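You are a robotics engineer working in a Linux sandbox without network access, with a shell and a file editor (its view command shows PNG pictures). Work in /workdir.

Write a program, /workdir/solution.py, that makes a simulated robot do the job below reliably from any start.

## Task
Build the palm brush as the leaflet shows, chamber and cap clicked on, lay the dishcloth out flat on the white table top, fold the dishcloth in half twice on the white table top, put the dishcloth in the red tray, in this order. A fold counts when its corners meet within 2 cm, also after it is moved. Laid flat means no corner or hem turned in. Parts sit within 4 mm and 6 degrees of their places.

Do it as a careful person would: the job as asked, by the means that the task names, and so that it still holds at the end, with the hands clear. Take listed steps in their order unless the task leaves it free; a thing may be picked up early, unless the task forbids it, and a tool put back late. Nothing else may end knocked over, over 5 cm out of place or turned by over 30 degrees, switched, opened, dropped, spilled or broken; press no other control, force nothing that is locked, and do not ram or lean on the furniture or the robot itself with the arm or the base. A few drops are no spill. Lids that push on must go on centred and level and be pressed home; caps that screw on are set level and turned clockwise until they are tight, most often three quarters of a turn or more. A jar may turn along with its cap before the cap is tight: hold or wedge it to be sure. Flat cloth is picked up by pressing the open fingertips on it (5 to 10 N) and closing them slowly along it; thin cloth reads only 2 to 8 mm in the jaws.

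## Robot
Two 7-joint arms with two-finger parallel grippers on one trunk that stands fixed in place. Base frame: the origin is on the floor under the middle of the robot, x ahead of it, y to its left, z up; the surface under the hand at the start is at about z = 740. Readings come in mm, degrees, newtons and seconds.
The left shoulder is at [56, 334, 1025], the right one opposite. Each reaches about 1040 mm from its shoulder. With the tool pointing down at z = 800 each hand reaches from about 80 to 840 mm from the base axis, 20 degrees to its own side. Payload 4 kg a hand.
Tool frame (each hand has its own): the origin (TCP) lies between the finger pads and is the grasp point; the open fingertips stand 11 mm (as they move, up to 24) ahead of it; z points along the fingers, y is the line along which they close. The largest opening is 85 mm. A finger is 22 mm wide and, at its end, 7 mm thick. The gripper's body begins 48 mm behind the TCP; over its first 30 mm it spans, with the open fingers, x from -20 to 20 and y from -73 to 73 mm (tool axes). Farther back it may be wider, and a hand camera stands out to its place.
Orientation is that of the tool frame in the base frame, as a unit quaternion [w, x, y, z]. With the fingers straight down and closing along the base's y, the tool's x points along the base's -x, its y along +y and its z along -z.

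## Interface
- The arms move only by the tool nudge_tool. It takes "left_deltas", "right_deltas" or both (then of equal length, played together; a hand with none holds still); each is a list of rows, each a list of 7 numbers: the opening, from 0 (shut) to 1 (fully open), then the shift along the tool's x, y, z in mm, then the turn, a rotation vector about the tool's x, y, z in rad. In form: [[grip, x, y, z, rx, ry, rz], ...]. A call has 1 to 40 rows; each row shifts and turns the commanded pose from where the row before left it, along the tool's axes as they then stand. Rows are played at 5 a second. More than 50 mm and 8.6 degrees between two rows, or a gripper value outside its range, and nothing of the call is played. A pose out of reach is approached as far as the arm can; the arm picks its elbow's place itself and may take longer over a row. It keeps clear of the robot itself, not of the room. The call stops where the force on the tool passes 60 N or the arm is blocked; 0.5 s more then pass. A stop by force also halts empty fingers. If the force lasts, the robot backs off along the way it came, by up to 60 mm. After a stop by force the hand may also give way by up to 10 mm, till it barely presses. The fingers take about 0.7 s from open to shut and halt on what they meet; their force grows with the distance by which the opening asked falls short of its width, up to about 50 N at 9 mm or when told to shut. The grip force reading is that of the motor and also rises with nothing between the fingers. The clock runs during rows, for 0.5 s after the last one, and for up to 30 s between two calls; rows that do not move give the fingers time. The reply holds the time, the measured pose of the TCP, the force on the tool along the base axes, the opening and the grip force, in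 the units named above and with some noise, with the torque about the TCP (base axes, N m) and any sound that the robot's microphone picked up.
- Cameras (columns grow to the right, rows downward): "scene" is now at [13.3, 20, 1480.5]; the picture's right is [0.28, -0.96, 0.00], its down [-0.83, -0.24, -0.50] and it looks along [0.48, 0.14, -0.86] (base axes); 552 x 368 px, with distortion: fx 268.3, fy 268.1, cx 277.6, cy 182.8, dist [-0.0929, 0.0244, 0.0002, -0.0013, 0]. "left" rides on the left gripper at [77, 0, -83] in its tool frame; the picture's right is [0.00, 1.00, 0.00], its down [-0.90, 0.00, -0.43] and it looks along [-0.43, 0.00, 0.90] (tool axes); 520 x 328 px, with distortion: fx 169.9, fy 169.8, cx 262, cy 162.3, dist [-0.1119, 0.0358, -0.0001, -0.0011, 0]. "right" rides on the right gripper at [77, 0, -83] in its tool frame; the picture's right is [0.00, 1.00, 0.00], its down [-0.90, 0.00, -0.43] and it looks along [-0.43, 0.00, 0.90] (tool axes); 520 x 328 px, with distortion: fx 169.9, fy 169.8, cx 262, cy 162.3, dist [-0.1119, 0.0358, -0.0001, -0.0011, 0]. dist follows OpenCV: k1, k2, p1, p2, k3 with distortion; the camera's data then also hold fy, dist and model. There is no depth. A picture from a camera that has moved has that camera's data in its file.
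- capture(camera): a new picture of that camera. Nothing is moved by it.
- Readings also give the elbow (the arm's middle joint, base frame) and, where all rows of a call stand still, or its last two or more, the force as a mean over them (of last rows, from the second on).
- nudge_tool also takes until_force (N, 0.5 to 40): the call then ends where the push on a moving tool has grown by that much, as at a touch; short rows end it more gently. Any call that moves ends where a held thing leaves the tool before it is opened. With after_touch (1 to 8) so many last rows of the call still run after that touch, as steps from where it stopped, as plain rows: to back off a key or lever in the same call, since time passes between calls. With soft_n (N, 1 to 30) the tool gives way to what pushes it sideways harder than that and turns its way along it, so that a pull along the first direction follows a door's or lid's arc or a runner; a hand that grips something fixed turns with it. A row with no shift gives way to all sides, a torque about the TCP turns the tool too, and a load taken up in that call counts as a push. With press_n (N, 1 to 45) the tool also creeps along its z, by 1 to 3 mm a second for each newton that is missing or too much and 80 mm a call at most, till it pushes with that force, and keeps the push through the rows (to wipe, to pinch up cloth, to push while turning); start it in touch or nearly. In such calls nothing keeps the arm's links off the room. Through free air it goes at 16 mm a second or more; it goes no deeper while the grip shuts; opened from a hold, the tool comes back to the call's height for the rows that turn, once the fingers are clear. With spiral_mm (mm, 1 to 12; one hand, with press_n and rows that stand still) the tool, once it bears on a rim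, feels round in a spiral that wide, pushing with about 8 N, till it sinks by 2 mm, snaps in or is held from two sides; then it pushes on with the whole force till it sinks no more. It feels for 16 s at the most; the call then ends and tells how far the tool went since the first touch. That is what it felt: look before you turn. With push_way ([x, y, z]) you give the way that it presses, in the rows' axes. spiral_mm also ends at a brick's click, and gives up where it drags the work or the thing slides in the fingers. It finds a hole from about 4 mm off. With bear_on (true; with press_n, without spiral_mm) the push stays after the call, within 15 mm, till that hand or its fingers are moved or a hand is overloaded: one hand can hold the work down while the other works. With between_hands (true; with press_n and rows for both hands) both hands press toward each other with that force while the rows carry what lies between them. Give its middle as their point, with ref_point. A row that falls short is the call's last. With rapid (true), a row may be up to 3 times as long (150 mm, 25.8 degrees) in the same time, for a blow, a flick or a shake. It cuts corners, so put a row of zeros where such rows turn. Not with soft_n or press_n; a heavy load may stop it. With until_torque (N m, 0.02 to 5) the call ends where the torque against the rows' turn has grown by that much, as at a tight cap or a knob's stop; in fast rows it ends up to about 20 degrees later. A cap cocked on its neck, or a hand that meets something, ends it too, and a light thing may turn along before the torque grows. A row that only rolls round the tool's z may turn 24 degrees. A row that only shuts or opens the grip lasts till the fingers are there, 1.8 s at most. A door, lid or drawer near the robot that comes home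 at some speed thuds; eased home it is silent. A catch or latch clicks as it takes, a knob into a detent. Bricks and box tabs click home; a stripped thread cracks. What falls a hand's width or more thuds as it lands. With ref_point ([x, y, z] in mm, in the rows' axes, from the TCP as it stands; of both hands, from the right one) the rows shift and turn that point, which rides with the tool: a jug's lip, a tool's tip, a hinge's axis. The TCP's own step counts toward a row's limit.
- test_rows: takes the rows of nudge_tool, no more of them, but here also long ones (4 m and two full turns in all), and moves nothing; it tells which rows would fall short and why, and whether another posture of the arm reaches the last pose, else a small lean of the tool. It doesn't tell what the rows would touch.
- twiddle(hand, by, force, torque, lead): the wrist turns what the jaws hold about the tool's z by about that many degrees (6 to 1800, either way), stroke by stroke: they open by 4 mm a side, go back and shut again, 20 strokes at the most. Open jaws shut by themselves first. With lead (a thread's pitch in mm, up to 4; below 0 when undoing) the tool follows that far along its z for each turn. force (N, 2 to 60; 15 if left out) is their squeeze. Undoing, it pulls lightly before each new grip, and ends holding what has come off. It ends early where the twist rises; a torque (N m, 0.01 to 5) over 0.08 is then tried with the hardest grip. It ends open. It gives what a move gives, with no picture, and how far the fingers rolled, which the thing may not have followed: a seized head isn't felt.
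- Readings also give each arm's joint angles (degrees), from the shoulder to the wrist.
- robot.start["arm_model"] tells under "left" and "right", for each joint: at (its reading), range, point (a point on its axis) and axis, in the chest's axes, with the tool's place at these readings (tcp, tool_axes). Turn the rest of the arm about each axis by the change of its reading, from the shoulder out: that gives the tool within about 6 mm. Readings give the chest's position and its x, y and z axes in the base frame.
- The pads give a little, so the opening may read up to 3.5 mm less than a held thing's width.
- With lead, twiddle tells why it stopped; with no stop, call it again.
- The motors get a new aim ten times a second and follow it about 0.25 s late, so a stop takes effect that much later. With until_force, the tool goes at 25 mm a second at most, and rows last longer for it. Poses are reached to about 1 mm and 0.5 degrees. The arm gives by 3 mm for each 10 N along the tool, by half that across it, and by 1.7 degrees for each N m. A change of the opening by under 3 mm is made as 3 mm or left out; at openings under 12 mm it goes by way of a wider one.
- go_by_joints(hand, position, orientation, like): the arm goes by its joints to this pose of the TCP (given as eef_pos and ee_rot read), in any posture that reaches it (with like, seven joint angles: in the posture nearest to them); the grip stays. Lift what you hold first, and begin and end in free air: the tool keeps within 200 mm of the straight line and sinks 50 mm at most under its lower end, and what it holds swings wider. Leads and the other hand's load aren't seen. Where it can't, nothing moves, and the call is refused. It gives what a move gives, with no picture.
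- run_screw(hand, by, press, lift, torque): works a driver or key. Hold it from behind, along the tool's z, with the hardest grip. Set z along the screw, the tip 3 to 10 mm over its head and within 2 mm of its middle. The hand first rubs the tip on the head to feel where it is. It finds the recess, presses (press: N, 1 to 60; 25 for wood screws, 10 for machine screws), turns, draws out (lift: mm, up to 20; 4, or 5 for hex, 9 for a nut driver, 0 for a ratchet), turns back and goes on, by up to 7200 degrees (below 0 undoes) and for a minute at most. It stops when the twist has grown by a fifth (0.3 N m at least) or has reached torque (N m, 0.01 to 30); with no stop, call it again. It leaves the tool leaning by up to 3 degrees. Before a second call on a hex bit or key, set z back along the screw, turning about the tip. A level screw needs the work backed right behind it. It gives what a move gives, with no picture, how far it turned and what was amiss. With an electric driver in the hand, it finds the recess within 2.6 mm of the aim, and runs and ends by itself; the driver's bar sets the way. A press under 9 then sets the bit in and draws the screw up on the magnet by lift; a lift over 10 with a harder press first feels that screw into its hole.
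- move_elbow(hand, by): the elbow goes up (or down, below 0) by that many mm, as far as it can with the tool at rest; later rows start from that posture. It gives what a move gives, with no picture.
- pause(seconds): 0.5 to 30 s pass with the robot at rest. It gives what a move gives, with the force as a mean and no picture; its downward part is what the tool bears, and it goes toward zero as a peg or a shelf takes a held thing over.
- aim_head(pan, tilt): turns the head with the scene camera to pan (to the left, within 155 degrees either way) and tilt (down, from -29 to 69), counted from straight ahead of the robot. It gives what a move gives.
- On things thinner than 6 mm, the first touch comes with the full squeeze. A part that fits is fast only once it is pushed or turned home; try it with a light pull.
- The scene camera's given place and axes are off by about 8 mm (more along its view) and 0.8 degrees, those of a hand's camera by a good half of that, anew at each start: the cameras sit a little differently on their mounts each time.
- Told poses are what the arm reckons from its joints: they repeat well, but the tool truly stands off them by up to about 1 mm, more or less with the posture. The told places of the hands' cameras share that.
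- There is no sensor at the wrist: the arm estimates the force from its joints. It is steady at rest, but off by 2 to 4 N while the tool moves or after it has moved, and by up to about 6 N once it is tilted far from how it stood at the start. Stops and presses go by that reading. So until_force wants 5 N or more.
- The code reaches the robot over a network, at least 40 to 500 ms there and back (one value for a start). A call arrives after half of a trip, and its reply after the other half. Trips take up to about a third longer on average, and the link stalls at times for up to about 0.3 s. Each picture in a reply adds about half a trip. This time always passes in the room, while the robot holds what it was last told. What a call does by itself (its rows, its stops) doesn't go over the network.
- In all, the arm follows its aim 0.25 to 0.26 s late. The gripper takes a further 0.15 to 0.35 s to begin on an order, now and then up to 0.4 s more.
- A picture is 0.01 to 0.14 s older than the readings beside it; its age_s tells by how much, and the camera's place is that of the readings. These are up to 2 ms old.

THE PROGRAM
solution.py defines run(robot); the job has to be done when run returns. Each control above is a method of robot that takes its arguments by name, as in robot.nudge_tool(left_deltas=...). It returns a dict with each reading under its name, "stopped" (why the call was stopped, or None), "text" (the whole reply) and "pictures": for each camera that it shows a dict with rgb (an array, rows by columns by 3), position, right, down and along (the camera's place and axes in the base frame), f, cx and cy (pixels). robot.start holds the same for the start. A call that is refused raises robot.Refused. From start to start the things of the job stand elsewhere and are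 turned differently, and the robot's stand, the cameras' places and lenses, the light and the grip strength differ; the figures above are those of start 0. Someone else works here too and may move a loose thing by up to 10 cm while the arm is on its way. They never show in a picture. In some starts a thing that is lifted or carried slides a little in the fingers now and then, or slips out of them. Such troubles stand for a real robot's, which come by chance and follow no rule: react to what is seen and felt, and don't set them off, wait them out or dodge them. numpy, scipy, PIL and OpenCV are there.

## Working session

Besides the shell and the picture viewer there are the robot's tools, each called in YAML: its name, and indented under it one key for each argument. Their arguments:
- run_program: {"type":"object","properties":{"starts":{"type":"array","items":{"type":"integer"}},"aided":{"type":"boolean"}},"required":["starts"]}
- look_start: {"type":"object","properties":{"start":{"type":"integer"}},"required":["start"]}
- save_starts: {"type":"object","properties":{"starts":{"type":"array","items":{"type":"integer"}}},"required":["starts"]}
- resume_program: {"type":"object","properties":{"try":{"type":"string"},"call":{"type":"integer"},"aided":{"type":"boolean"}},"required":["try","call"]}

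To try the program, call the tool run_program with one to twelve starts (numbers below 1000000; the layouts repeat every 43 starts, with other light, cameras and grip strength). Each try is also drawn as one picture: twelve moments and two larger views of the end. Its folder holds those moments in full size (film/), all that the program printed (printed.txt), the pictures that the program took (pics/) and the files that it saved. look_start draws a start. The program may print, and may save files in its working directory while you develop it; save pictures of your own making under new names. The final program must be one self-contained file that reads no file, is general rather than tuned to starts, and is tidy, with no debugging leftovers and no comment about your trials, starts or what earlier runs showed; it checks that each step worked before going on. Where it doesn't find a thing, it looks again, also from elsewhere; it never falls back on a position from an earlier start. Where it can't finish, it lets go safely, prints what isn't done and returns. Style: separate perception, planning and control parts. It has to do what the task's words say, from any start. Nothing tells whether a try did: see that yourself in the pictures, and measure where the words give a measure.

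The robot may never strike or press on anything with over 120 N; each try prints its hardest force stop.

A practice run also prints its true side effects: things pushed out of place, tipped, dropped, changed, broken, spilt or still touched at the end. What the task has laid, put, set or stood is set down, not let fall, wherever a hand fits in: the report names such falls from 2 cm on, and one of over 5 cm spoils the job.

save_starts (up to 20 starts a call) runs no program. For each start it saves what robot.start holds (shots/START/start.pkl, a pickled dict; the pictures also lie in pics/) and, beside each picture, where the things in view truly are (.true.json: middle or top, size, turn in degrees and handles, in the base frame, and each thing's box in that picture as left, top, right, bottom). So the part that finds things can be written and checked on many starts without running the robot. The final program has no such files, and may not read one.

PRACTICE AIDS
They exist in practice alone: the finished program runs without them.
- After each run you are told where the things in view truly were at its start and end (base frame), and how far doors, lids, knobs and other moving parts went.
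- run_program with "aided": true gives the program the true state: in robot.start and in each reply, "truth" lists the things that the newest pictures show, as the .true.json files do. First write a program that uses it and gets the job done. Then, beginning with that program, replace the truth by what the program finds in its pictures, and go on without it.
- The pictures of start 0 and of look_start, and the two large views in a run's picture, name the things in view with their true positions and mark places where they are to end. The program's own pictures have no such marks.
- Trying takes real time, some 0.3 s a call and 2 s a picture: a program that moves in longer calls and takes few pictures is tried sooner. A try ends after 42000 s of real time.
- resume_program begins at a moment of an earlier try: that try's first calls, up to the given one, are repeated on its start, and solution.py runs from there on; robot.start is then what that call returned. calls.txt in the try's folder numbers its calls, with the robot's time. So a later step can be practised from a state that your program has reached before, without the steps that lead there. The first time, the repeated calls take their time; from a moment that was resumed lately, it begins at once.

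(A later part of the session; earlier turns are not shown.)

```bash
cd /workdir; ls runs | grep '^159'; ls runs/159_start1009 runs/159_start1009/film; ls runs/159_start1009/pics | wc -l; cat runs/159_start1009/printed.txt; cat tools/sm; cat tools/sh.py | head -40
```

```text
159_start1000
159_start1001
159_start1002
159_start1003
159_start1004
159_start1005
159_start1006
159_start1007
159_start1008
159_start1009
runs/159_start1009:
calls.txt
film
film.png
pics
printed.txt
solution.py

runs/159_start1009/film:
00_0s.png
01_30s.png
02_55s.png
03_88s.png
04_123s.png
05_172s.png
06_203s.png
07_276s.png
08_392s.png
09_496s.png
10_584s.png
11_670s.png
154
The drain grid is in place.
The bristle head is in place.
The soap chamber is in place.
fit the push cap: the fingers missed the push cap
The push cap is in place.
check the brush: the brush stood 2.1 mm off the middle
The job is done.
#!/bin/bash
# sm RUN : one-paragraph summary per start
python - "$1" <<'P'
import sys,glob,re
for d in sorted(glob.glob(f'/workdir/runs/{sys.argv[1]}*')):
    o=[]
    for l in open(d+'/log.txt'):
        p=l.rstrip().split(' ',3); c,t=p[1],p[3].strip()
        if t.startswith('SEEN'):
            w=t.split(); step=w[-1]; m=re.search(r'SPREAD (\d+)',t); g=re.search(r'gaps (\S+) (\S+)',t)
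            import numpy as np
            v='S'+m[1] if m and float(w[1])<.33 and step!='spread' else 'g%.0f'%max(np.linalg.norm(eval(x)) for x in g.groups()) if g and step=='fold_again' else w[1]
            o.append(f"{c}:{v}>{ {'spread':'sp','fold_once':'F1','fold_again':'F2','put_in_tray':'T','square':'sq','neaten':'n','turn':'t','smooth':'sm'}.get(step,step)}")
        elif t.startswith('BRUSH'): b=eval(t[6:]); o.append(f"B{max(x[0] for x in b)}/{b[-1][1]}")
        elif t.startswith('draw'): o.append('d')
        elif t.startswith(('take','diag','shift','held','faces','slide','push','tray n','table err','by joints','span','landed','check the brush')) or 'is in place' in t or 'left the tool' in t or 'snap' in t or 'click' in t: pass
        else: o.append(f"[{c} {t[:70]}]")
    e=[l for l in open(d+'/printed.txt') if 'Error' in l]
    print(d.split('/')[-1],p[0]+'s',' '.join(o)[:900],e[-1][:150] if e else '')
P
import sys; sys.path.insert(0,'/workdir/tools')
from lib import *
d=sys.argv[1]; ns=list(map(int,sys.argv[2].split(','))); r=int(sys.argv[3]) if len(sys.argv)>3 else 190; cell=float(sys.argv[4]) if len(sys.argv)>4 else 1.25
sheet([cloth_picture(pair(d,n),r,cell) for n in ns],4 if len(ns)>3 else len(ns))
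```

```bash
cd /workdir; sed -n 1,700p solution.py
```

```text
"""Build the palm brush, lay the dishcloth flat, fold it twice and put it in the tray.

The file has five parts: geometry, perception (pictures to measurements), planning
(measurements to poses), control (poses to robot calls) and the job that joins them.
Lengths are in mm, angles in degrees, forces in N; places are in the base frame.
"""
import itertools
import math
from contextlib import suppress
from dataclasses import dataclass, field, replace
from functools import cached_property

import cv2
import numpy as np
from scipy.ndimage import gaussian_filter1d
from scipy.optimize import least_squares
from scipy.spatial import cKDTree
from scipy.spatial.transform import Rotation

HANDS = ("left", "right")
OTHER = {"left": "right", "right": "left"}
SIDE = {"left": 1, "right": -1}
SHOULDER = {"left": np.array([60.0, 330.0, 1025.0]), "right": np.array([60.0, -330.0, 1025.0])}
WRIST_TO_TCP = 309.5
WRIST_RANGE = (264.0, 722.0)  # usable distances from shoulder to wrist
CAMERA_ON_TOOL = np.array([77.0, 0.0, -83.0])
FULL_OPEN = 85.0
CRUISE_Z = 890.0  # fingertips at this height pass over everything on the table
TABLE_Z = 740.0
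WORK_AREA = ((260.0, -520.0), (840.0, 520.0))

TRAY_SIZE = (210.0, 200.0)
TRAY_RIM_Z = TABLE_Z + 28
TRAY_FLOOR_Z = TABLE_Z + 4
CLOTH_SIDE = 296.0
ONE_PLY = 0.7  # the least that the jaws read on cloth
STRIPE_PITCH = CLOTH_SIDE / 6
STRIPE_WIDTH = STRIPE_PITCH / 4
LEAFLET_FOOT = 700.0  # leaflets may stand anywhere beyond this x
LEAFLET_SLOPE = 0.5  # how far a leaflet leans back for each mm of its height


class Trouble(Exception):
    """A step did not go as planned."""


# ======================================================================================
# Geometry
# ======================================================================================

POINTING_DOWN = np.diag([-1.0, 1.0, -1.0])


def norm(vector):
    return float(np.linalg.norm(vector))


def unit(vector):
    return np.asarray(vector, float) / max(norm(vector), 1e-9)


def heading(vector):
    return math.degrees(math.atan2(vector[1], vector[0]))


def toward(degrees):
    return np.array([math.cos(math.radians(degrees)), math.sin(math.radians(degrees))])


def left_of(vector):
    return np.array([-vector[1], vector[0]])


def wrap(degrees, period=360.0):
    return (degrees + period / 2) % period - period / 2


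def at_height(xy, z):
    """Points of the plane, one or many, raised to height z."""
    xy = np.asarray(xy, float)[..., :2]
    return np.concatenate([xy, np.broadcast_to(z, xy.shape[:-1])[..., None]], axis=-1)


def grid_of(low, high, cell):
    """Evenly spaced points of a rectangle, x along the rows."""
    return np.stack(np.meshgrid(np.arange(low[0], high[0], cell), np.arange(low[1], high[1], cell),
                                indexing="ij"), axis=-1).astype(float)


def turning(rotation_vector):
    return cv2.Rodrigues(np.radians(np.asarray(rotation_vector, float)))[0]


def finger_reach(width):
    """How far the fingertips stand ahead of the TCP at this opening."""
    return math.sqrt(57.15 ** 2 - (width / 2 - 5.8) ** 2) - 33.05


@dataclass(frozen=True)
class Pose:
    """A hand's place and opening.

    The hand is turned by yaw about the vertical (not wrapped, since the wrist cannot spin
    freely; at 0 its camera is on the robot's side), then its wrist leans along the
    horizontal vector lean, whose length is the angle.
    """

    tcp: np.ndarray
    yaw: float
    lean: np.ndarray = field(default_factory=lambda: np.zeros(2))
    width: float = 0.0

    @cached_property
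    def axes(self):
        return turning([*left_of(self.lean), 0]) @ turning([0, 0, self.yaw]) @ POINTING_DOWN

    @property
    def tip(self):
        return self.tcp + self.axes[:, 2] * finger_reach(self.width)

    @property
    def wrist(self):
        return self.tcp - self.axes[:, 2] * WRIST_TO_TCP

    @staticmethod
    def at_tip(tip, yaw, lean=(0, 0), width=0.0):
        """The pose whose fingertips are centred on tip."""
        pose = Pose(np.asarray(tip, float), yaw, np.asarray(lean, float), width)
        return pose.shifted(-pose.axes[:, 2] * finger_reach(width))

    def shifted(self, shift):
        return replace(self, tcp=self.tcp + shift)

    def raised(self, rise):
        return self.shifted([0, 0, rise])

    def tip_at(self, z):
        return self.raised(z - self.tip[2])

    def opened(self, width):
        """The same place for the TCP, at another opening."""
        return replace(self, width=width)

    def spread(self, width):
        """The same place for the fingertips, at another opening."""
        return Pose.at_tip(self.tip, self.yaw, self.lean, width)

    def blend(self, other, share):
        def mix(a, b):
            return a + (b - a) * share
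        return Pose(mix(self.tcp, other.tcp), mix(self.yaw, other.yaw),
                    mix(self.lean, other.lean), mix(self.width, other.width))


def wrist_turn(hand, place, yaw):
    """How far this yaw winds the wrist from its stop: from 0 to about 345 degrees."""
    return SIDE[hand] * (yaw - heading(np.asarray(place)[:2] - SHOULDER[hand][:2]))


def unwound(hand, place, yaw):
    """The value of this yaw that the hand's wrist can take at this place."""
    turn = wrist_turn(hand, place, yaw)
    return yaw + SIDE[hand] * ((turn + 10) % 360 - 10 - turn)


def tool_axes(reading, hand):
    w, x, y, z = reading[hand + "_ee_rot"]
    return Rotation.from_quat([x, y, z, w]).as_matrix()


# ======================================================================================
# Perception
# ======================================================================================

class View:
    """A picture with the place of its camera; tool is the pose of the hand that carries it."""

    def __init__(self, picture, mount_error, tool=None):
        self.rgb = np.asarray(picture["rgb"], np.float32)
        self.focal = np.array([picture["f"], picture.get("fy", picture["f"])], float)
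        self.centre = np.array([picture["cx"], picture["cy"]], float)
        self.distortion = np.array(picture.get("dist", np.zeros(5)), float)
        self.told_position = np.array(picture["position"], float)
        told = np.array([picture["right"], picture["down"], picture["along"]], float).T
        self.told_axes = Rotation.from_matrix(told).as_matrix()
        self.correct(mount_error)
        self.last_row = self._gripper_rows(tool)
        self.tints = self._tints()

    def _gripper_rows(self, tool):
        """For each column, the row where the gripper may begin."""
        rows, columns = self.rgb.shape[:2]
        if tool is None:
            return np.full(columns, rows - 2.0)
        half, tip = tool.width / 2, finger_reach(tool.width) + 5
        outline = np.array([[22, -100, -50], [15, -half - 16, tip], [15, half + 16, tip], [22, 100, -50],
                            [15, 5 - half, tip], [15, half - 5, tip], [22, 0, -38]])
        u, v = self.project(tool.tcp + outline @ tool.axes.T).T
        last = np.interp(np.arange(columns), u[:4], v[:4], left=rows, right=rows)
        last[int(u[4]):int(u[5])] = v[6]
        return np.minimum(last, rows - 2.0)

    def _tints(self):
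        """Per pixel: red and blue against green, and lightness; logarithms, 0 on the table."""
        red, green, blue = np.moveaxis(np.log(cv2.GaussianBlur(self.rgb, (0, 0), 0.7) + 4), -1, 0)
        tints = np.dstack([red - green, blue - green, green])
        pixels = self.project(at_height(grid_of(*WORK_AREA, 12.0), TABLE_Z))
        table = self.sample(pixels, tints)[self.shows(pixels)]
        table = table[np.abs(table[:, :2]).max(axis=1) < 0.22]
        if len(table) < 10:
            return tints - [0, 0, np.percentile(green, 90)]
        return tints - np.median(table[table[:, 2] >= np.median(table[:, 2])], axis=0)

    def correct(self, mount_error):
        """Apply the camera's error on its mount: a shift and a turn, in its own axes."""
        self.position = self.told_position + self.told_axes @ mount_error[:3]
        self.axes = self.told_axes @ turning(mount_error[3:])

    def project(self, points):
        """Pixels (column, row) of points; far outside the picture for those out of view."""
        local = (np.asarray(points, float) - self.position) @ self.axes
        depth = np.maximum(local[..., 2], 1e-3)
        x, y = np.clip(local[..., 0] / depth, -4, 4), np.clip(local[..., 1] / depth, -4, 4)
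        k1, k2, p1, p2, k3 = self.distortion
        r2 = x * x + y * y
        gain = 1 + r2 * (k1 + r2 * (k2 + r2 * k3))
        bent = np.stack([x * gain + 2 * p1 * x * y + p2 * (r2 + 2 * x * x),
                         y * gain + 2 * p2 * x * y + p1 * (r2 + 2 * y * y)], axis=-1)
        return bent * self.focal + self.centre

    def on_plane(self, pixels, z):
        """Where the rays through these pixels meet the level plane at height z."""
        bent = (np.asarray(pixels, float).reshape(-1, 1, 2) - self.centre) / self.focal
        stop = (cv2.TERM_CRITERIA_COUNT, 25, 0)
        flat = cv2.undistortPointsIter(bent, np.eye(3), self.distortion, None, None, stop)
        rays = at_height(flat[:, 0], 1.0) @ self.axes.T
        return self.position[:2] + rays[:, :2] * ((z - self.position[2]) / rays[:, 2:])

    def sample(self, pixels, image=None):
        pixels = np.asarray(pixels, np.float32)
        return cv2.remap(self.rgb if image is None else image, pixels[..., 0], pixels[..., 1],
                         cv2.INTER_LINEAR, borderMode=cv2.BORDER_REPLICATE)

    def shows(self, pixels):
        """Which pixels lie in the picture and clear of the gripper."""
        u, v = pixels[..., 0], pixels[..., 1]
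        column = np.clip(u, 0, len(self.last_row) - 1).astype(int)
        return (u > 1) & (u < len(self.last_row) - 2) & (v > 1) & (v < self.last_row[column])


class TopView:
    """A picture redrawn as a map of the level plane at height z."""

    def __init__(self, view, z, low, high, cell):
        self.cell = cell
        self.places = grid_of(low, high, cell)
        pixels = view.project(at_height(self.places, z))
        self.seen = view.shows(pixels)
        self.tints = view.sample(pixels, view.tints)
        self.red, self.blue, self.light = np.moveaxis(self.tints, -1, 0)

    def place(self, cells):
        """Places of cells given in OpenCV's order."""
        return self.places[0, 0] + np.asarray(cells, float)[..., ::-1] * self.cell

    def read(self, values, places):
        """The values of a map at these places."""
        rows, columns = np.moveaxis((places - self.places[0, 0]) / self.cell, -1, 0).astype(np.float32)
        return cv2.remap(values.astype(np.float32), columns, rows, cv2.INTER_LINEAR)

    def ring_mean(self, values, inner, outer):
        """For each cell, the mean of the values from inner to outer mm around it."""
        count = int(outer / self.cell) + 1
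        radii = np.linalg.norm(grid_of([-count] * 2, [count + 1] * 2, 1), axis=-1) * self.cell
        ring = ((radii >= inner) & (radii <= outer)).astype(np.float32)
        seen = self.seen.astype(np.float32)
        weight = np.maximum(cv2.filter2D(seen, -1, ring), 0.7 * ring.sum())
        return cv2.filter2D(values.astype(np.float32) * seen, -1, ring) / weight

    def patches(self, mask):
        """The connected patches of a mask, largest first."""
        count, labels, stats, _ = cv2.connectedComponentsWithStats(mask.astype(np.uint8))
        order = 1 + np.argsort(-stats[1:, cv2.CC_STAT_AREA])
        return [labels == label for label in order[:8]]

    def outline(self, patch):
        """The outer edge of a patch, anticlockwise, a point each millimetre."""
        fine = cv2.resize(cv2.GaussianBlur(patch.astype(np.float32), (0, 0), 0.8), None, fx=3, fy=3) > 0.45
        contours = cv2.findContours(fine.astype(np.uint8), cv2.RETR_EXTERNAL, cv2.CHAIN_APPROX_NONE)[0]
        points = gaussian_filter1d(self.place((max(contours, key=len)[:, 0] - 1) / 3), 3, axis=0, mode="wrap")
        if cv2.contourArea(points.astype(np.float32), oriented=True) < 0:
            points = points[::-1]
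        run = np.cumsum(np.linalg.norm(points - np.roll(points, 1, axis=0), axis=1))
        return np.stack([np.interp(np.arange(run[-1]), run, axis, period=run[-1]) for axis in points.T], axis=1)

    def shape(self, operation, mask, size):
        """Open, close, grow or shrink a mask with a disc of this diameter."""
        cells = 2 * int(size / self.cell / 2) + 1
        disc = cv2.getStructuringElement(cv2.MORPH_ELLIPSE, (cells, cells))
        return cv2.morphologyEx(mask.astype(np.uint8), operation, disc).astype(bool)


def ramp(values, low, high):
    """0 at low, 1 at high, and level beyond them."""
    return np.clip((values - low) / (high - low), 0, 1)


def find_edges(view, image, points, outward, reach):
    """Along outward through each point: the pixel where the image falls most, and by how much."""
    offsets = np.linspace(-reach, reach, 49)
    pixels = view.project(points[:, None] + offsets[None, :, None] * outward[:, None])
    profiles = cv2.GaussianBlur(view.sample(pixels, image.astype(np.float32)), (9, 1), 1.5)
    falls = profiles[:, :-2] - profiles[:, 2:]
    peaks = np.maximum(falls - 0.6 * falls.max(axis=1, keepdims=True), 0)
    peaks *= np.abs(np.arange(47) - falls.argmax(axis=1)[:, None]) < 12
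    steps = (peaks * offsets[1:-1]).sum(axis=1) / np.maximum(peaks.sum(axis=1), 1e-9)
    contrast = np.where(peaks > 0, falls, 0).sum(axis=1) * view.shows(pixels).all(axis=1) / 2
    return view.project(points + steps[:, None] * outward), contrast


@dataclass(frozen=True)
class Tray:
    centre: np.ndarray
    yaw: float  # of its longer sides

    @property
    def axes(self):
        return np.array([toward(self.yaw), toward(self.yaw + 90)])

    @property
    def corners(self):
        signs = np.array([[1, 1], [-1, 1], [-1, -1], [1, -1]])
        return self.centre + signs * np.array(TRAY_SIZE) / 2 @ self.axes

    def depths(self, points):
        """How far inside the rim these points lie."""
        return np.mean(TRAY_SIZE) / 2 - np.abs((points - self.centre) @ self.axes.T).max(axis=1)

    def rim(self):
        """Points along the outside of the rim, and the way out at each."""
        points, outward = [], []
        for a, b in zip(self.corners, np.roll(self.corners, -1, axis=0)):
            points += list(np.linspace(a, b, 21)[2:-2])
            outward += [-left_of(unit(b - a))] * 17
        return at_height(points, TRAY_RIM_Z), at_height(outward, 0.0)


def find_tray(*views):
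    """The tray as roughly as its red patch tells, or None."""
    tops = [TopView(view, TRAY_RIM_Z - 6, (150, -450), (800, 500), 3.0) for view in views]
    top, red = tops[0], np.any([(top.red > 0.6) & (top.blue > -0.3) & top.seen for top in tops], axis=0)
    for patch in top.patches(red):
        centre, size, angle = cv2.minAreaRect(cv2.findNonZero(patch.astype(np.uint8)))
        if all(abs(side * top.cell - np.mean(TRAY_SIZE)) < 30 for side in size):
            return Tray(top.place(centre), 90 - angle)
< truncated lines 356-409 >
... this part's colour, from 0 to 1."""
        red, blue, light = top.red, top.blue, top.light
        if self is GRID:
            return (ramp(light, -0.33, -0.6) * ramp(np.abs(red + 0.04), 0.2, 0.1)
                    * ramp(blue, -0.02, 0.03) * ramp(blue, 0.25, 0.15))
        if self is HEAD:
            return ramp(red - blue, 0.25, 0.42) * ramp(red - blue, 1.05, 0.85) * ramp(blue, -0.08, -0.18)
        if self is CHAMBER:
            return ramp(red, -0.2, -0.45) * ramp(blue, 0.3, 0.18)
        return ramp(red - blue, 0.6, 0.95) * ramp(blue, -0.2, -0.35)

    def outline_image(self, view):
        """An image that falls from inside to outside across the part's edge."""
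        red, blue, light = np.moveaxis(view.tints, -1, 0)
        if self is DISH:
            return light
        if self is GRID:
            return np.minimum(blue - red, 0.13)
        return -red if self is CHAMBER else red - blue


DISH = Part("drip dish", 76, 33, 76, 32)
GRID = Part("drain grid", 55, 16, 54, 16, 9, 8)
HEAD = Part("bristle head", 54, 36, 54, 28, 18, 24, plain_ring=(17, 20))
CHAMBER = Part("soap chamber", 48, 38, 48, 36, 22, 53, clicks=True)
CAP = Part("push cap", 34, 20, 32, 17, 10, 85, clicks=True, plain_ring=(8, 11.5))
BRUSH = (DISH, GRID, HEAD, CHAMBER, CAP)
BRUSH_TOP_Z = TABLE_Z + CAP.seat_height + CAP.height


def part_scores(top, part):
    """How well the part fits at each cell of a top view; about 1 where it stands."""
    radius = part.diameter / 2
    plain = ramp(np.hypot(top.red, top.blue), 0.2, 0.1)
    if part is DISH:
        light = np.clip(top.light, -0.6, 0.3)
        rim = top.ring_mean(light * plain - 0.6 * (1 - plain), radius - 7, radius - 2)
        within = top.ring_mean(light, radius - 22, radius - 12)
        around = top.ring_mean(light, radius + 3, radius + 10)
        return (rim - np.maximum(within, around)) / 0.25 * top.ring_mean(plain, 0, radius) ** 2
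    like = part.likeness(top)
    bare = top.ring_mean(plain * ramp(top.light, -0.6, -0.35), radius + 12, radius + 26)
    fill = top.ring_mean(like, 12 if part is CHAMBER else 0, radius - 4)
    return (fill - top.ring_mean(like, radius + 8, radius + 20)) * ramp(bare, 0.0, 0.5)


def find_part(view, part, area=WORK_AREA, base=TABLE_Z, avoid=()):
    """The rough place of a part within an area, or None. Places in avoid are passed over."""
    low, high = np.array(area[0], float), np.array(area[1], float)
    height = part.height if part is DISH else 0.6 * part.height
    top = TopView(view, base + height, low - 60, high + 60, 2.5)
    scores = part_scores(top, part) * ((top.places >= low) & (top.places <= high)).all(axis=-1)
    for place in avoid:
        scores[np.linalg.norm(top.places - place, axis=-1) < 35] = 0
    nearer_first = scores - 0.003 * np.maximum(top.places[..., 0] - LEAFLET_FOOT, 0) * (high[0] - low[0] > 200)
    best = np.unravel_index(np.where(scores > 0.45, nearer_first, -1).argmax(), scores.shape)
    return top.places[best] if scores[best] > 0.45 else None


def fit_circle(view, part, rough, base=TABLE_Z):
    """The centre of a part seen from straight above, or None if its edge does not fit."""
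    image, z = part.outline_image(view), base + part.edge_height
    outward = np.array([toward(angle) for angle in range(0, 360, 5)])
    centre, radius = np.asarray(rough, float), part.edge_diameter / 2 + 1
    for reach in (6.0, 4.0, 3.0):
        pixels, contrast = find_edges(view, image, at_height(centre + outward * radius, z),
                                      at_height(outward, 0.0), reach)
        good = contrast > 0.25 * np.percentile(contrast, 70)
        if good.sum() < 40:
            return None
        points = view.on_plane(pixels[good], z)
        fit = least_squares(lambda c: np.linalg.norm(points - c[:2], axis=1) - c[2], [*centre, radius],
                            loss="cauchy", f_scale=0.5)
        centre, radius = fit.x[:2], fit.x[2]
    if abs(radius - part.edge_diameter / 2) > 3.5 or np.percentile(np.abs(fit.fun), 70) > 1.0:
        return None
    return centre


@dataclass(frozen=True)
class Fallen:
    """A part that lies on its side (tilt 90), with its axis at this heading, or upside down (tilt 180)."""

    middle: np.ndarray
    tilt: float
    axis: float = None


def find_fallen(view, part, rough, inverted):
    """How a part lies that is seen on the table from straight above; None unless it has fallen over.

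    If its two ends look alike, inverted tells whether to take it as upside down.
    """
    top = TopView(view, TABLE_Z + part.diameter / 2, rough - 55, rough + 55, 1.0)
    patches = top.patches(top.shape(cv2.MORPH_CLOSE, (part.likeness(top) > 0.3) & top.seen, 9))
    if not patches or patches[0].sum() < 0.6 * part.diameter * part.height:
        return None
    ways = np.array([toward(angle) for angle in range(180)])
    extents = top.outline(patches[0]) @ ways.T
    widths, middle = np.ptp(extents, axis=0), (extents.min(axis=0) + extents.max(axis=0)) @ ways / len(ways)
    if widths.min() < 0.82 * widths.max() and all(fit_circle(view, part, at) is None for at in (rough, middle)):
        return Fallen(at_height(middle, TABLE_Z + part.diameter / 2), 90, widths.argmin())
    if part.plain_ring:
        inner, outer = top.read(top.light, middle + np.multiply.outer(part.plain_ring, np.vstack([ways, -ways])))
        inverted = np.percentile(np.abs(inner - outer), 60) > 0.12
    return Fallen(at_height(middle, TABLE_Z + part.height / 2), 180) if inverted else None


def columns_of(place, radius, top):
    """Columns (x, y, top) that fill a circle."""
    rings = [place + toward(angle) * r for r in (radius, radius / 2) for angle in range(0, 360, 15)]
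    return at_height([place, *rings], top)


def away_from(columns, place, distance):
    return columns[np.linalg.norm(columns[:, :2] - place[:2], axis=1) >= distance]


def find_clutter(view):
    """Columns (x, y, top) for all the coloured things that the head's camera sees on the table."""
    top = TopView(view, TABLE_Z + 20, (200, -700), (860, 640), 7.0)
    coloured = top.shape(cv2.MORPH_CLOSE, (np.hypot(top.red, top.blue) > 0.25) & top.seen, 25)
    cloth = (top.blue - top.red > 0.3) & (top.blue > 0.15)
    return at_height(top.places, np.where(cloth, TABLE_Z + 60, TRAY_RIM_Z))[coloured]


@dataclass(frozen=True)
class Table:
    """The two edges of the white table top that lie near the work."""

    front: float
    right: float


def find_table(view):
    top = TopView(view, TABLE_Z, (120, -780), (640, 0), 3.0)
    white = top.shape(cv2.MORPH_OPEN, (np.hypot(top.red, top.blue) < 0.17) & (top.light > -0.75), 15)
    for patch in top.patches(white & top.seen)[:1]:
        x, y = np.moveaxis(np.where(patch[..., None], top.places, np.inf), -1, 0)
        fronts, rights = x.min(axis=0)[patch.any(axis=0)], y.min(axis=1)[patch.any(axis=1)]
        return Table(float(np.percentile(fronts, 25)), float(np.percentile(rights, 35)))
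    return None


def refine_table(views, rough):
    """The table's edges from the hands' cameras, which see the white end close by; or None."""
    along = np.arange(30, 330, 4.0)
    edges = []
    for axis, outward in enumerate(-np.eye(3)[:2]):
        points = at_height([rough.front, rough.right] + np.outer(along, np.eye(2)[1 - axis]), TABLE_Z)
        found = []
        for view in views:
            white = np.exp(view.tints[..., 1] + view.tints[..., 2])
            pixels, contrast = find_edges(view, white, points, np.tile(outward, (len(points), 1)), (26, 44)[axis])
            places = at_height(view.on_plane(pixels, TABLE_Z), TABLE_Z)
            tints = view.sample(view.project(places - 7 * outward)[None], view.tints)[0]
            white_inside = (np.abs(tints[:, :2]).max(axis=1) < 0.1) & (tints[:, 2] > -0.6)
            found += list(places[(contrast > 0.15) & white_inside, axis])
        if len(found) < 10:
            return None
        edges.append(float(np.median(found)))
    return Table(*edges)


@dataclass(frozen=True)
class Corner:
    """A point of the cloth's outline that sticks out."""

    place: np.ndarray
    outward: np.ndarray
    quality: float  # 1 for one of the cloth's own corners lying open, 0 for a round fold
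    even: bool = False  # whether two hems of the same colour meet here
    rolled: bool = False  # whether it is a corner rolled up to a sharp point


@dataclass(frozen=True)
class Frame:
    """The corners of a flat or folded cloth, anticlockwise, and how far short of each the outline stays."""

    corners: np.ndarray
    cuts: np.ndarray

    @property
    def sides(self):
        return np.linalg.norm(np.roll(self.corners, -1, axis=0) - self.corners, axis=1)

    @property
    def middles(self):
        return (np.roll(self.corners, -1, axis=0) + self.corners) / 2

    def outward(self, index):
        """The way that a corner points."""
        return unit(sum(unit(self.corners[index] - self.corners[(index + step) % 4]) for step in (-1, 1)))

    def fits(self, first, second, cut):
        """Whether its sides have lengths within these ranges, in turn, and no corner lacks more than cut."""
        low, high = np.transpose([first, second] * 2)
        return bool(((low < self.sides) & (self.sides < high) & (self.cuts < cut)).all())


FAR, NEAR = {"left": 1, "right": 0}, {"left": 2, "right": 3}  # the corners of a frame along the base's y


class Cloth:
    """The cloth's outline on the table, and its pattern."""

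    def __init__(self, outline, whole, blue_at):
        self.outline = outline  # anticlockwise, a point each millimetre
        self.whole = whole  # whether all of it was in view
        self.blue_at = blue_at
        moments = cv2.moments(outline.astype(np.float32))
        self.area = moments["m00"]
        self.centre = np.array([moments["m10"], moments["m01"]]) / self.area

    def _edge(self, index, first, last):
        """The middle and direction of a stretch of the outline, and how far it strays from straight."""
        points = self.outline[np.arange(index + first, index + last) % len(self.outline)]
        middle = points.mean(axis=0)
        way = np.linalg.svd(points - middle, full_matrices=False)[2][0]
        return middle, way * np.sign(way @ (points[-1] - points[0])), np.abs((points - middle) @ left_of(way)).max()

    def _pattern_match(self, place, first, second):
        """How well the stripes between two edges agree with a corner's, and whether just one hem is pale."""
        spots = grid_of((3, 3), (66, 66), 2.0)
        blue = np.nan_to_num(self.blue_at(place + spots @ [first, second])).ravel()
        shifts = list(itertools.product((-1, 2, STRIPE_WIDTH - 1, STRIPE_WIDTH + 2), repeat=2))
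        patterns = [((spots + shift) % STRIPE_PITCH > STRIPE_WIDTH).all(axis=-1).ravel() for shift in shifts]
        matches = np.corrcoef([blue + 1e-6 * spots[..., 0].ravel(), *patterns])[0, 1:]
        return float(matches.max()), bool(np.ptp(shifts[matches.argmax()]) > STRIPE_WIDTH / 2)

    def _bend(self, index, near, far):
        """Where the stretches of outline on either side of a point meet: place, directions, turn and stray."""
        (before, coming, stray), (after, going, other) = self._edge(index, -far, -near), self._edge(index, near, far)
        place = before + coming * np.linalg.lstsq(np.array([coming, going]).T, after - before, rcond=None)[0][0]
        return place, coming, going, wrap(heading(going) - heading(coming)), max(stray, other)

    def corner_toward(self, direction):
        """The point that lies farthest this way; of a corner, the point where its edges meet."""
        index = int((self.outline @ toward(direction)).argmax())
        _, coming, _, turn, _ = self._bend(index, 3, 22)
        tip = Corner(self.outline[index], -left_of(toward(heading(coming) + turn / 2)), 0.45 * ramp(turn, 35, 90),
                     rolled=self._bend(index, 5, 30)[3] > 110)
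        for _ in range(3):
            place, coming, going, turn, stray = self._bend(index, 10, 48)
            if not 50 < turn < 150:
                return tip
            index = int(np.linalg.norm(self.outline - place, axis=1).argmin())
        point, outward = self.outline[index], -left_of(toward(heading(coming) + turn / 2))
        cut = norm(place - point) * np.sign((place - point) @ outward)
        match, mixed = self._pattern_match(place, -coming, going)
        quality = ramp(turn, 50, 75) * ramp(cut, 20, 10) * ramp(stray, 9, 3) * (1 + 2 * ramp(match, 0.4, 0.82)) / 3
        corner = Corner(place if cut < 11 else point, outward, float(quality), match > 0.65 and not mixed)
        return max(tip, corner, key=lambda found: found.quality)

    def frame(self, line):
        """The four-sided frame that fits the outline, its first side running about along line."""
        centre, _, angle = cv2.minAreaRect(self.outline.astype(np.float32))
        angle = line + wrap(angle - line, 90)
        axes = np.array([toward(angle), toward(angle + 90)])
        local = (self.outline - centre) @ axes.T
        half, corners = np.abs(local).max(axis=0), []
        for signs in ((-1, -1), (1, -1), (1, 1), (-1, 1)):
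            inside = half - local * signs
            edges = []
            for along, across, length, breadth in ((*inside.T, *half), (*inside.T[::-1], *half[::-1])):
                near = (along > 0.2 * length) & (along < 1.1 * length) & (across < 0.7 * breadth)
                edges.append(np.polyfit(along[near], across[near], 1) if near.sum() > 8 else (0.0, 0.0))
            (slope, offset), (other_slope, other_offset) = edges
            meeting = np.linalg.lstsq([[-slope, 1], [1, -other_slope]], [offset, other_offset], rcond=None)[0]
            corners.append(centre + (half - meeting) * signs @ axes)
        return Frame(np.array(corners), cKDTree(self.outline).query(corners)[0])

    def extremes(self):
        """All corners and bulges, at least 30 mm apart."""
        found = []
        for corner in sorted(map(self.corner_toward, range(0, 360, 12)), key=lambda corner: -corner.quality):
            if all(norm(corner.place - other.place) > 30 for other in found):
                found.append(corner)
        return found

    def likeness(self, other):
        """How well two sights of the cloth agree where both show the table; near 1 if it has not moved."""
        places = grid_of(self.outline.min(axis=0) - 30, self.outline.max(axis=0) + 30, 3.0)
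        blues = np.array([cloth.blue_at(places).ravel() for cloth in (self, other)])
        blues = blues[:, np.isfinite(blues).all(axis=0)]
        return float(np.corrcoef(blues)[0, 1]) if blues.size > 200 else 0.0

    def shift_at(self, place, view):
        """How far the pattern around a place has moved by the time of a later picture; zero if it is not found."""
        reach = 18
        top = TopView(view, TABLE_Z + 3, place - 32 - reach, place + 32 + reach, 1.0)
        before = np.nan_to_num(self.blue_at(top.places[reach:-reach, reach:-reach]))
```

View /workdir/runs/159_start1009/film.png

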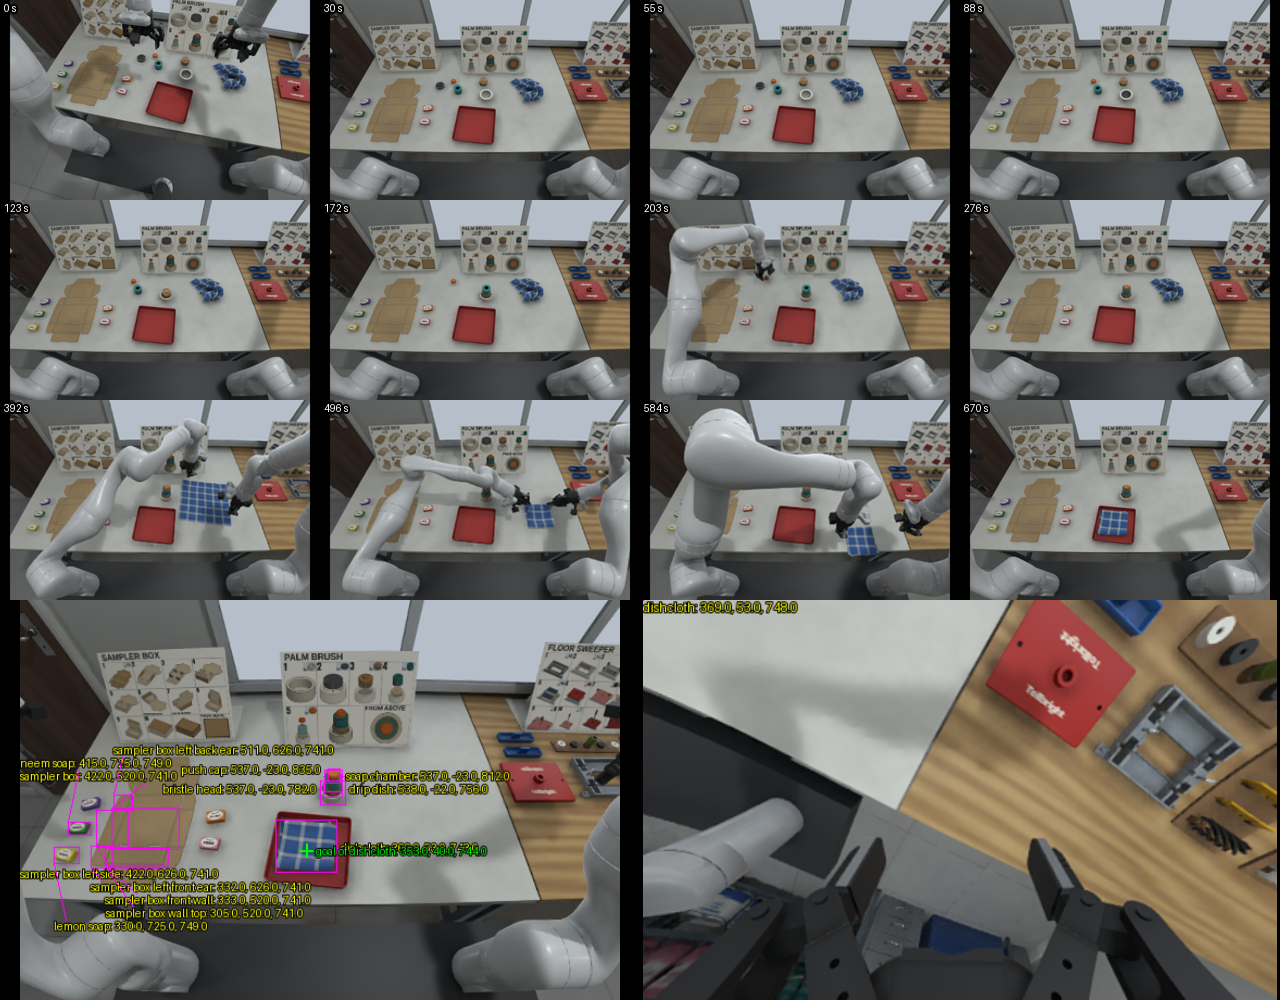

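```bash
cd /workdir; cat f/70_job.py f/74_cloth.py f/80_run.py
```

```text
# ======================================================================================
# The job
# ======================================================================================

def report(text):
    print(text)


def persist(what, step, tries, recover):
    """Do a step, recovering and starting it anew when it goes wrong."""
    for _ in range(tries):
        try:
            return step()
        except Trouble as trouble:
            report(f"{what}: {trouble}")
        with suppress(Trouble):
            recover()
    raise Trouble(f"could not {what}")


class Lookout:
    """Takes the pictures that tell where things are."""

    def __init__(self, arms):
        self.arms = arms
        self.last = None  # the latest overview and the count of calls when it was taken
        arms.park()
        arms.call("aim_head", pan=0, tilt=56)

    def overview(self):
        """The whole table from the head, with both hands out of the way."""
        if self.last is None or self.last[1] != self.arms.calls:
            self.arms.park()
            self.last = self.arms.look("scene"), self.arms.calls
        return self.last[0]

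    def from_high(self, hand, place):
        """A picture straight down at a place, from above the leaflets' tops."""
        yaw = heading(place - SHOULDER[hand][:2]) + SIDE[hand] * 170
        self.arms.fly({hand: camera_above(hand, place, 1020, yaw, FULL_OPEN)})
        return self.arms.look(hand)

    def search(self, find, what):
        """Find something from the head or, failing that, with each hand from high above."""
        found = find(self.overview())
        for hand in HANDS:
            for place in ([620, SIDE[hand] * 120], [400, SIDE[hand] * 250]):
                if found is None:
                    found = find(self.from_high(hand, np.array(place, float)))
                    self.arms.park()
        if found is None:
            raise Trouble(f"the {what} is not to be seen")
        return found

    def locate(self, part, base, avoid=()):
        """The rough place of a part. A second look tells a far one from its drawing on a leaflet."""
        avoid = list(avoid)
        for _ in range(4):
            place = self.search(lambda view: find_part(view, part, base=base, avoid=avoid), part.name)
            if place[0] < LEAFLET_FOOT + 40:
                return place
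            view = self.from_high(nearer_hand(place), place - [40, 0])
            if find_part(view, part, (place - 14, place + 14), base) is not None:
                return place
            avoid.append(place)
        raise Trouble(f"the {part.name} is not to be seen")

    def calibrate(self, hand):
        """Learn how the hand's camera sits on its mount from four pictures of the tray, and set the head's by it."""
        rough, views = self.search(find_tray, "tray"), []
        for turn, z in ((45, 990), (135, 900), (225, 900), (315, 990)):
            yaw = heading(rough.centre - SHOULDER[hand][:2]) + SIDE[hand] * turn
            self.arms.fly({hand: camera_above(hand, rough.centre - toward(yaw) * 45, z, yaw, FULL_OPEN)})
            views.append(self.arms.look(hand))
        tray, error, misfit = fit_tray(views, find_tray(*views) or rough)
        if misfit > 1.2:
            raise Trouble("the pictures of the tray do not agree")
        self.arms.mount_error[hand] = error
        view = self.overview()
        again = find_tray(view)
        if again is not None and norm(again.centre - rough.centre) < 8:
            self.arms.mount_error["scene"][:3] += at_height(tray.centre - again.centre, 0.0) @ view.told_axes
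            self.last = None
class ClothFolder:
    """Spreads the dishcloth, folds it twice and lays it in the tray."""

    def __init__(self, arms, lookout, brush):
        self.arms, self.lookout, self.brush, self.hands = arms, lookout, brush, ClothHands(arms)
        tray = lookout.search(find_tray, "tray")
        self.bench = Bench(persist("measure the table", self.measure_table, 3, arms.park), tray, brush)
        self.expected = None  # where the cloth should be
        self.lengths = None  # of the folded cloth's left and right sides
        self.folds = 0
        self.turns = 0  # quarter turns since the last fold
        self.draws = 0  # since the cloth was last lifted
        self.smoothed = self.squared = False  # likewise
        self.hangs = 0  # by anything but two open corners
        self.flaws = 0  # how often it has lain open but for a corner or two
        self.misses = 0  # of a hand that was to hang it
        self.nibbled = False  # whether the last grip on its folded end was too thin
        self.setbacks = 0  # how often the present step has gone wrong

    def work(self):
        persist("slide the dishcloth", lambda: self.slide(self.locate()), 3, self.recover)
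        self.finish()

    def finish(self):
        for _ in range(40):
            self.setbacks = 0
            if persist("go on with the dishcloth", self.advance, 5, self.recover):
                return
        raise Trouble("the dishcloth does not come to lie as it should")

    def advance(self):
        """Look at the cloth and do the step that it calls for; return whether it lies folded in the tray."""
        cloth = self.survey()
        step = self.next_step(cloth)
        if step:
            step(cloth)
        return step is None

    def next_step(self, cloth):
        frame, depths = cloth.frame(90), self.bench.tray.depths(cloth.outline)
        if np.mean(depths > 0) > 0.1:
            if self.folds == 2 and depths.min() > -4 and frame.fits((118, 180), (118, 180), 30):
                return None if self.smoothed else self.neaten
            return self.fetch
        if not self.smoothed and frame.fits((272, 312), (272, 312), 24) and cloth.area > 0.93 * CLOTH_SIDE ** 2:
            return self.smooth
        if frame.fits((281, 308), (281, 308), 14.5) and cloth.area > 0.955 * CLOTH_SIDE ** 2:
            return self.fold_once if self.squared else self.square
        hidden = 45 if cloth.outline[:, 0].min() < self.bench.table.front + 6 else 0
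        if self.folds == 1 and frame.fits((132, 165), (280 - hidden, 315), 25):
            return self.fold_again
        if self.folds == 2 and frame.fits((118, 180), (118 - hidden, 180), 30):
            return self.turn if self.turns < 2 else self.put_in_tray
        return self.spread

    # Looking

    def measure_table(self):
        rough = self.lookout.search(find_table, "table")
        self.arms.fly(survey_poses(np.array([rough.front + 70, rough.right + 140]), 900))
        table = refine_table([self.arms.look(hand) for hand in HANDS], rough)
        if table is None:
            raise Trouble("its edges are not to be seen")
        return table

    def update_tray(self):
        """Look for the tray without moving; return whether it stands where it stood."""
        old = self.bench.tray
        tray = find_tray(*map(self.arms.look, HANDS)) or find_tray(self.arms.look("scene"))
        if tray is None:
            raise Trouble("the tray is not to be seen")
        if norm(tray.centre - old.centre) < 10 and abs(wrap(tray.yaw - old.yaw, 90)) < 6:
            return True
        self.bench = Bench(self.bench.table, tray, self.brush)
        return False

    def locate(self):
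        return self.lookout.search(lambda view: find_cloth([view], self.bench.table, 3.0), "dishcloth")

    def survey(self):
        """Look at the cloth with both hands' cameras."""
        centre = self.locate().centre if self.expected is None else self.expected
        self.expected = None
        if any(map(self.arms.wound, HANDS)):
            self.arms.park()
        for z in (872, 900, 950):
            self.arms.fly(survey_poses(centre, z), over=872)
            self.arms.raise_elbows(22)
            cloth = find_cloth([self.arms.look(hand) for hand in HANDS], self.bench.table)
            if cloth and cloth.whole:
                self.expected = cloth.centre
                return cloth
            centre = (cloth or self.locate()).centre
        raise Trouble("the cloth is not wholly in view")

    def approach(self, poses, cloth):
        """Bring the open fingers down to the cloth and make sure that it still lies as it was seen."""
        self.arms.fly({hand: pose.raised(45) for hand, pose in poses.items()}, over=865)
        self.arms.move({hand: pose.raised(12) for hand, pose in poses.items()}, step=12.0)
        self.confirm(cloth)

    def confirm(self, cloth):
        now = find_cloth([self.arms.look(hand) for hand in HANDS], self.bench.table)
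        if now is None or cloth.likeness(now) < 0.3:
            raise Trouble("the cloth has been moved")

    # Spreading

    def slide(self, cloth):
        goal = plan_slide(cloth, self.bench)
        self.arms.fly({"left": parked("left")})
        pose = Pose.at_tip(at_height(cloth.centre, TABLE_Z + 14), -90, width=40.0)
        self.hands.drag(sliding({"right": reaching("right", pose)}, [goal - cloth.centre]))
        self.expected = goal + [40, 0]

    def spread(self, cloth):
        """Hang the cloth by two open corners. Where it has none, draw some out, or else hang it by what sticks out."""
        self.folds, flawed = 0, self.smoothed
        plans = plans_for_spreading(cloth, self.bench, 1 + self.setbacks, clean=True)
        if not plans:
            drawing = plan_drawing(cloth, self.bench) if self.draws < 2 else None
            if drawing:
                return self.draw_apart(cloth, *drawing)
            plans = plans_for_spreading(cloth, self.bench, 1 if self.smoothed else 1 + self.hangs % 3, clean=False)
            self.hangs += 1
            flawed = flawed or cloth.area > 0.8 * CLOTH_SIDE ** 2
        if not plans:
            return self.slide(cloth) if self.hangs % 2 else self.fetch(cloth)
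        self.flaws += flawed
        return self.turn_over(*plans[-1]) if flawed and self.flaws % 2 == 0 else self.hang(*plans[-1])

    def fetch(self, cloth):
        """Lift a cloth that lies badly, on the tray or in a tight heap, and draw it out on the free table."""
        if not self.update_tray():
            return
        pose = plan_fetch(cloth, self.bench)
        self.arms.park(["left"])
        self.arms.fly({"right": pose.raised(50)})
        self.hands.pinch({"right": pose}, 8)
        self.let_go(trail=True)

    def draw_apart(self, cloth, way, shift):
        self.draws += 1
        self.hands.drag(way)
        self.expected = cloth.centre + shift * 2 / 3

    def hang(self, pinches, hold, stroke=SPREADING):
        """Take the cloth up with both hands, let it hang and lay it out; return whether both hands got it."""
        arms, hands = self.arms, self.hands
        lay = plan_lay(hold, stroke, self.bench)
        arms.fly({hand: pose.raised(50) for hand, pose in pinches.items()}, over=865)
        hands.pinch(pinches, 9)
        if len(hands.holding()) < 2:
            report("dishcloth: a hand missed it")
            self.misses += 1
            self.let_go(trail=self.misses % 3 == 0)
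            return False
        arms.move({hand: reaching(hand, pose.spread(0).raised(110)) for hand, pose in pinches.items()}, step=20.0)
        hands.carry(replace(hold, middle=(hold.middle + lay.centre) / 2), lay)
        lay = hands.stretch(lay)
        hands.lay_down(lay)
        hands.unpinch({hand: unit(lay.hold.forward + toward(lay.hold.line) * SIDE[hand]) for hand in HANDS})
        self.draws, self.smoothed, self.squared = 0, False, False
        self.expected = lay.centre
        return True

    def turn_over(self, pinches, hold):
        """Lay the cloth on its other face, where a corner that stays folded under can be stroked open."""
        if self.hang(pinches, hold, TURNING_OVER):
            self.smooth_corners(self.survey().frame(90), NEAR if hold.way > 0 else FAR, DOG_EAR)

    def smooth(self, cloth):
        """Stroke the corners of the spread cloth flat."""
        self.smoothed = True
        for corners in (FAR, NEAR):
            self.smooth_corners(cloth.frame(90), corners, ONE_LAYER)

    def square(self, cloth):
        self.squared, way = True, plan_squaring(cloth.frame(90), self.bench)
        if way:
            self.hands.drag(way)

    def smooth_corners(self, frame, corners, stroke):
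        """Stroke each hand's corner, one after the other unless there is room for both."""
        ways = {hand: frame.outward(index) for hand, index in corners.items()}
        poses = {hand: plan_smoothing(hand, frame.corners[index], ways[hand], stroke, self.bench)
                 for hand, index in corners.items()}
        poses = {hand: pose for hand, pose in poses.items() if pose}
        if len(poses) == 2 and gap_between(poses) > 20:
            return self.hands.smooth(poses, ways, stroke)
        for hand, pose in poses.items():
            self.arms.fly({OTHER[hand]: parked(OTHER[hand])})
            self.hands.smooth({hand: pose}, ways, stroke)

    # Folding

    def fold_once(self, cloth):
        """Take the flat cloth by the middles of two opposite hems, so that it hangs doubled, and lay it down."""
        hands, hold = self.hands, hold_across(cloth.frame(90))
        pinches, lay = hold.pinches(TABLE_Z + 8, 0, 40.0), plan_lay(hold, FIRST_FOLD, self.bench)
        self.approach(pinches, cloth)
        hands.pinch(pinches, 8)
        hands.check()
        self.folds, self.expected = 1, lay.centre
        hands.carry(hold, lay)
        hands.lay_down(lay)
        hands.leave(lay)

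    def take_near_end(self, cloth):
        """Take the folded cloth's near end if it lies ready, and return how it lay; else slide it that way."""
        frame, front = cloth.frame(90), self.bench.table.front
        if cloth.outline[:, 0].min() > front + 6 or self.lengths is None:
            self.lengths = frame.sides[[1, 3]]
        folded = Folded.seen(frame, self.lengths, front)
        slide = folded.slide(self.bench.lane)
        if slide:
            starts, ends = slide
            way = plan_presses(starts, ends, self.bench)
            if way and self.setbacks % 2 == 0:
                self.expected = cloth.centre + (ends - starts).mean(axis=0)
                self.hands.drag(way)
            else:
                self.reposition(frame, 0)
            return None
        folded = replace(folded, bite=DEEP_BITE) if self.nibbled else folded
        self.arms.raise_elbows(8)
        self.arms.fly(folded.entering()[0], over=865)
        self.confirm(cloth)
        self.nibbled = not self.hands.take_by_faces(folded, ONE_PLY * (1 if self.nibbled else 2 ** self.folds))
        if self.nibbled:
            raise Trouble("a hand got too little of the cloth's end")
        return folded

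    def fold_again(self, cloth):
        """Turn the near end of the doubled cloth over onto the far one."""
        folded = self.take_near_end(cloth)
        if folded:
            hold, target = folded.hold(), folded.fold_target()
            self.folds, self.turns, self.expected = 2, 0, target.ahead(-60).middle
            self.arms.move(*hold.flipping(target)[:3], step=15.0, turn=8.0)
            self.hands.check()
            target = target.shifted(cloth.shift_at(folded.far[1] + [-22, 18], self.arms.look("right")))
            *arc, down = hold.flipping(target)[3:]
            self.arms.move(*arc, step=15.0, turn=8.0)
            self.arms.move(down, step=8.0)
            self.hands.put_down(target, ON_TABLE)

    def turn(self, cloth):
        """Turn the folded cloth by a quarter, to bring its corners toward the robot."""
        self.reposition(cloth.frame(90), -90)
        self.turns += 1

    def reposition(self, frame, turn):
        self.expected = np.array([self.bench.table.front + 85 + frame.sides.max() / 2, self.bench.lane])
        self.hands.drag(plan_turning(frame, self.expected, turn))

    def put_in_tray(self, cloth):
        """Take the folded cloth by its open end, which keeps its corners together, and lay it in the tray."""
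        folded, arms = self.take_near_end(cloth), self.arms
        if folded:
            hold, length = replace(folded.hold(), span=folded.hold().span - SLACK), folded.hanging_length()
            arms.move(*hold.lifting(length), step=15.0, turn=8.0)
            self.hands.check()
            start, target = self.bring_to_tray(hold.ahead(80), length)
            self.expected, self.smoothed = target.middle, False
            arms.move(*start.landing(target), step=10.0, turn=8.0)
            self.hands.put_down(target.ahead(LANDED), IN_TRAY)

    def neaten(self, cloth):
        """Stroke down the corners, which the grip has bent up."""
        self.smoothed = True
        self.smooth_corners(cloth.frame(90), {"left": FAR["left"]}, ALL_LAYERS)

    def bring_to_tray(self, hold, length):
        """Carry the hanging cloth up to the tray, wherever it stands now; return the holds before it and over it."""
        for _ in range(4):
            target = hold.over(self.bench.tray)
            start = target.before_edge(self.bench.table.front)
            self.arms.move(*hold.carrying(start, length), step=20.0)
            self.hands.check()
            if self.update_tray():
                return start, target
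            hold = start
        raise Trouble("the tray does not stay in its place")

    # Recovering

    def recover(self):
        self.setbacks += 1
        persist("let go of the dishcloth", self.let_go, 3, lambda: self.arms.rise(HANDS, 30))

    def let_go(self, trail=False):
        """Open the hands. If one has lifted the cloth, or is told to trail it, it first draws it out on the table."""
        arms = self.arms
        high = [hand for hand in self.hands.holding() if trail or arms.pose(hand).tip[2] > TABLE_Z + 60][-1:]
        free = [hand for hand in HANDS if hand not in high]
        with suppress(Trouble):
            arms.set_width(free, 35)
            arms.rise(free, 40)
        for hand in high:
            self.expected, self.folds, self.draws = self.bench.middle, 0, 0
            arms.park(free)
            self.hands.trail(hand, plan_trail(hand, self.bench))
STEPS = ("build the palm brush", "lay the dishcloth flat", "fold it twice", "put it in the tray")


def run(robot):
    arms, built, folder = Arms(robot), False, None
    try:
        lookout = Lookout(arms)
        for hand in HANDS:
            persist(f"calibrate the {hand} camera", lambda: lookout.calibrate(hand), 3, arms.park)
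        builder = BrushBuilder(arms, lookout)
        builder.build()
        built = True
        folder = ClothFolder(arms, lookout, builder.place)
        folder.work()
        if builder.check():
            report("The job is done.")
    except Trouble as trouble:
        done = built + (folder.folds if folder else 0)
        report(f"Giving up: {trouble}. Not done: {', '.join(STEPS[done:])}.")
    with suppress(Trouble):
        arms.park()
```

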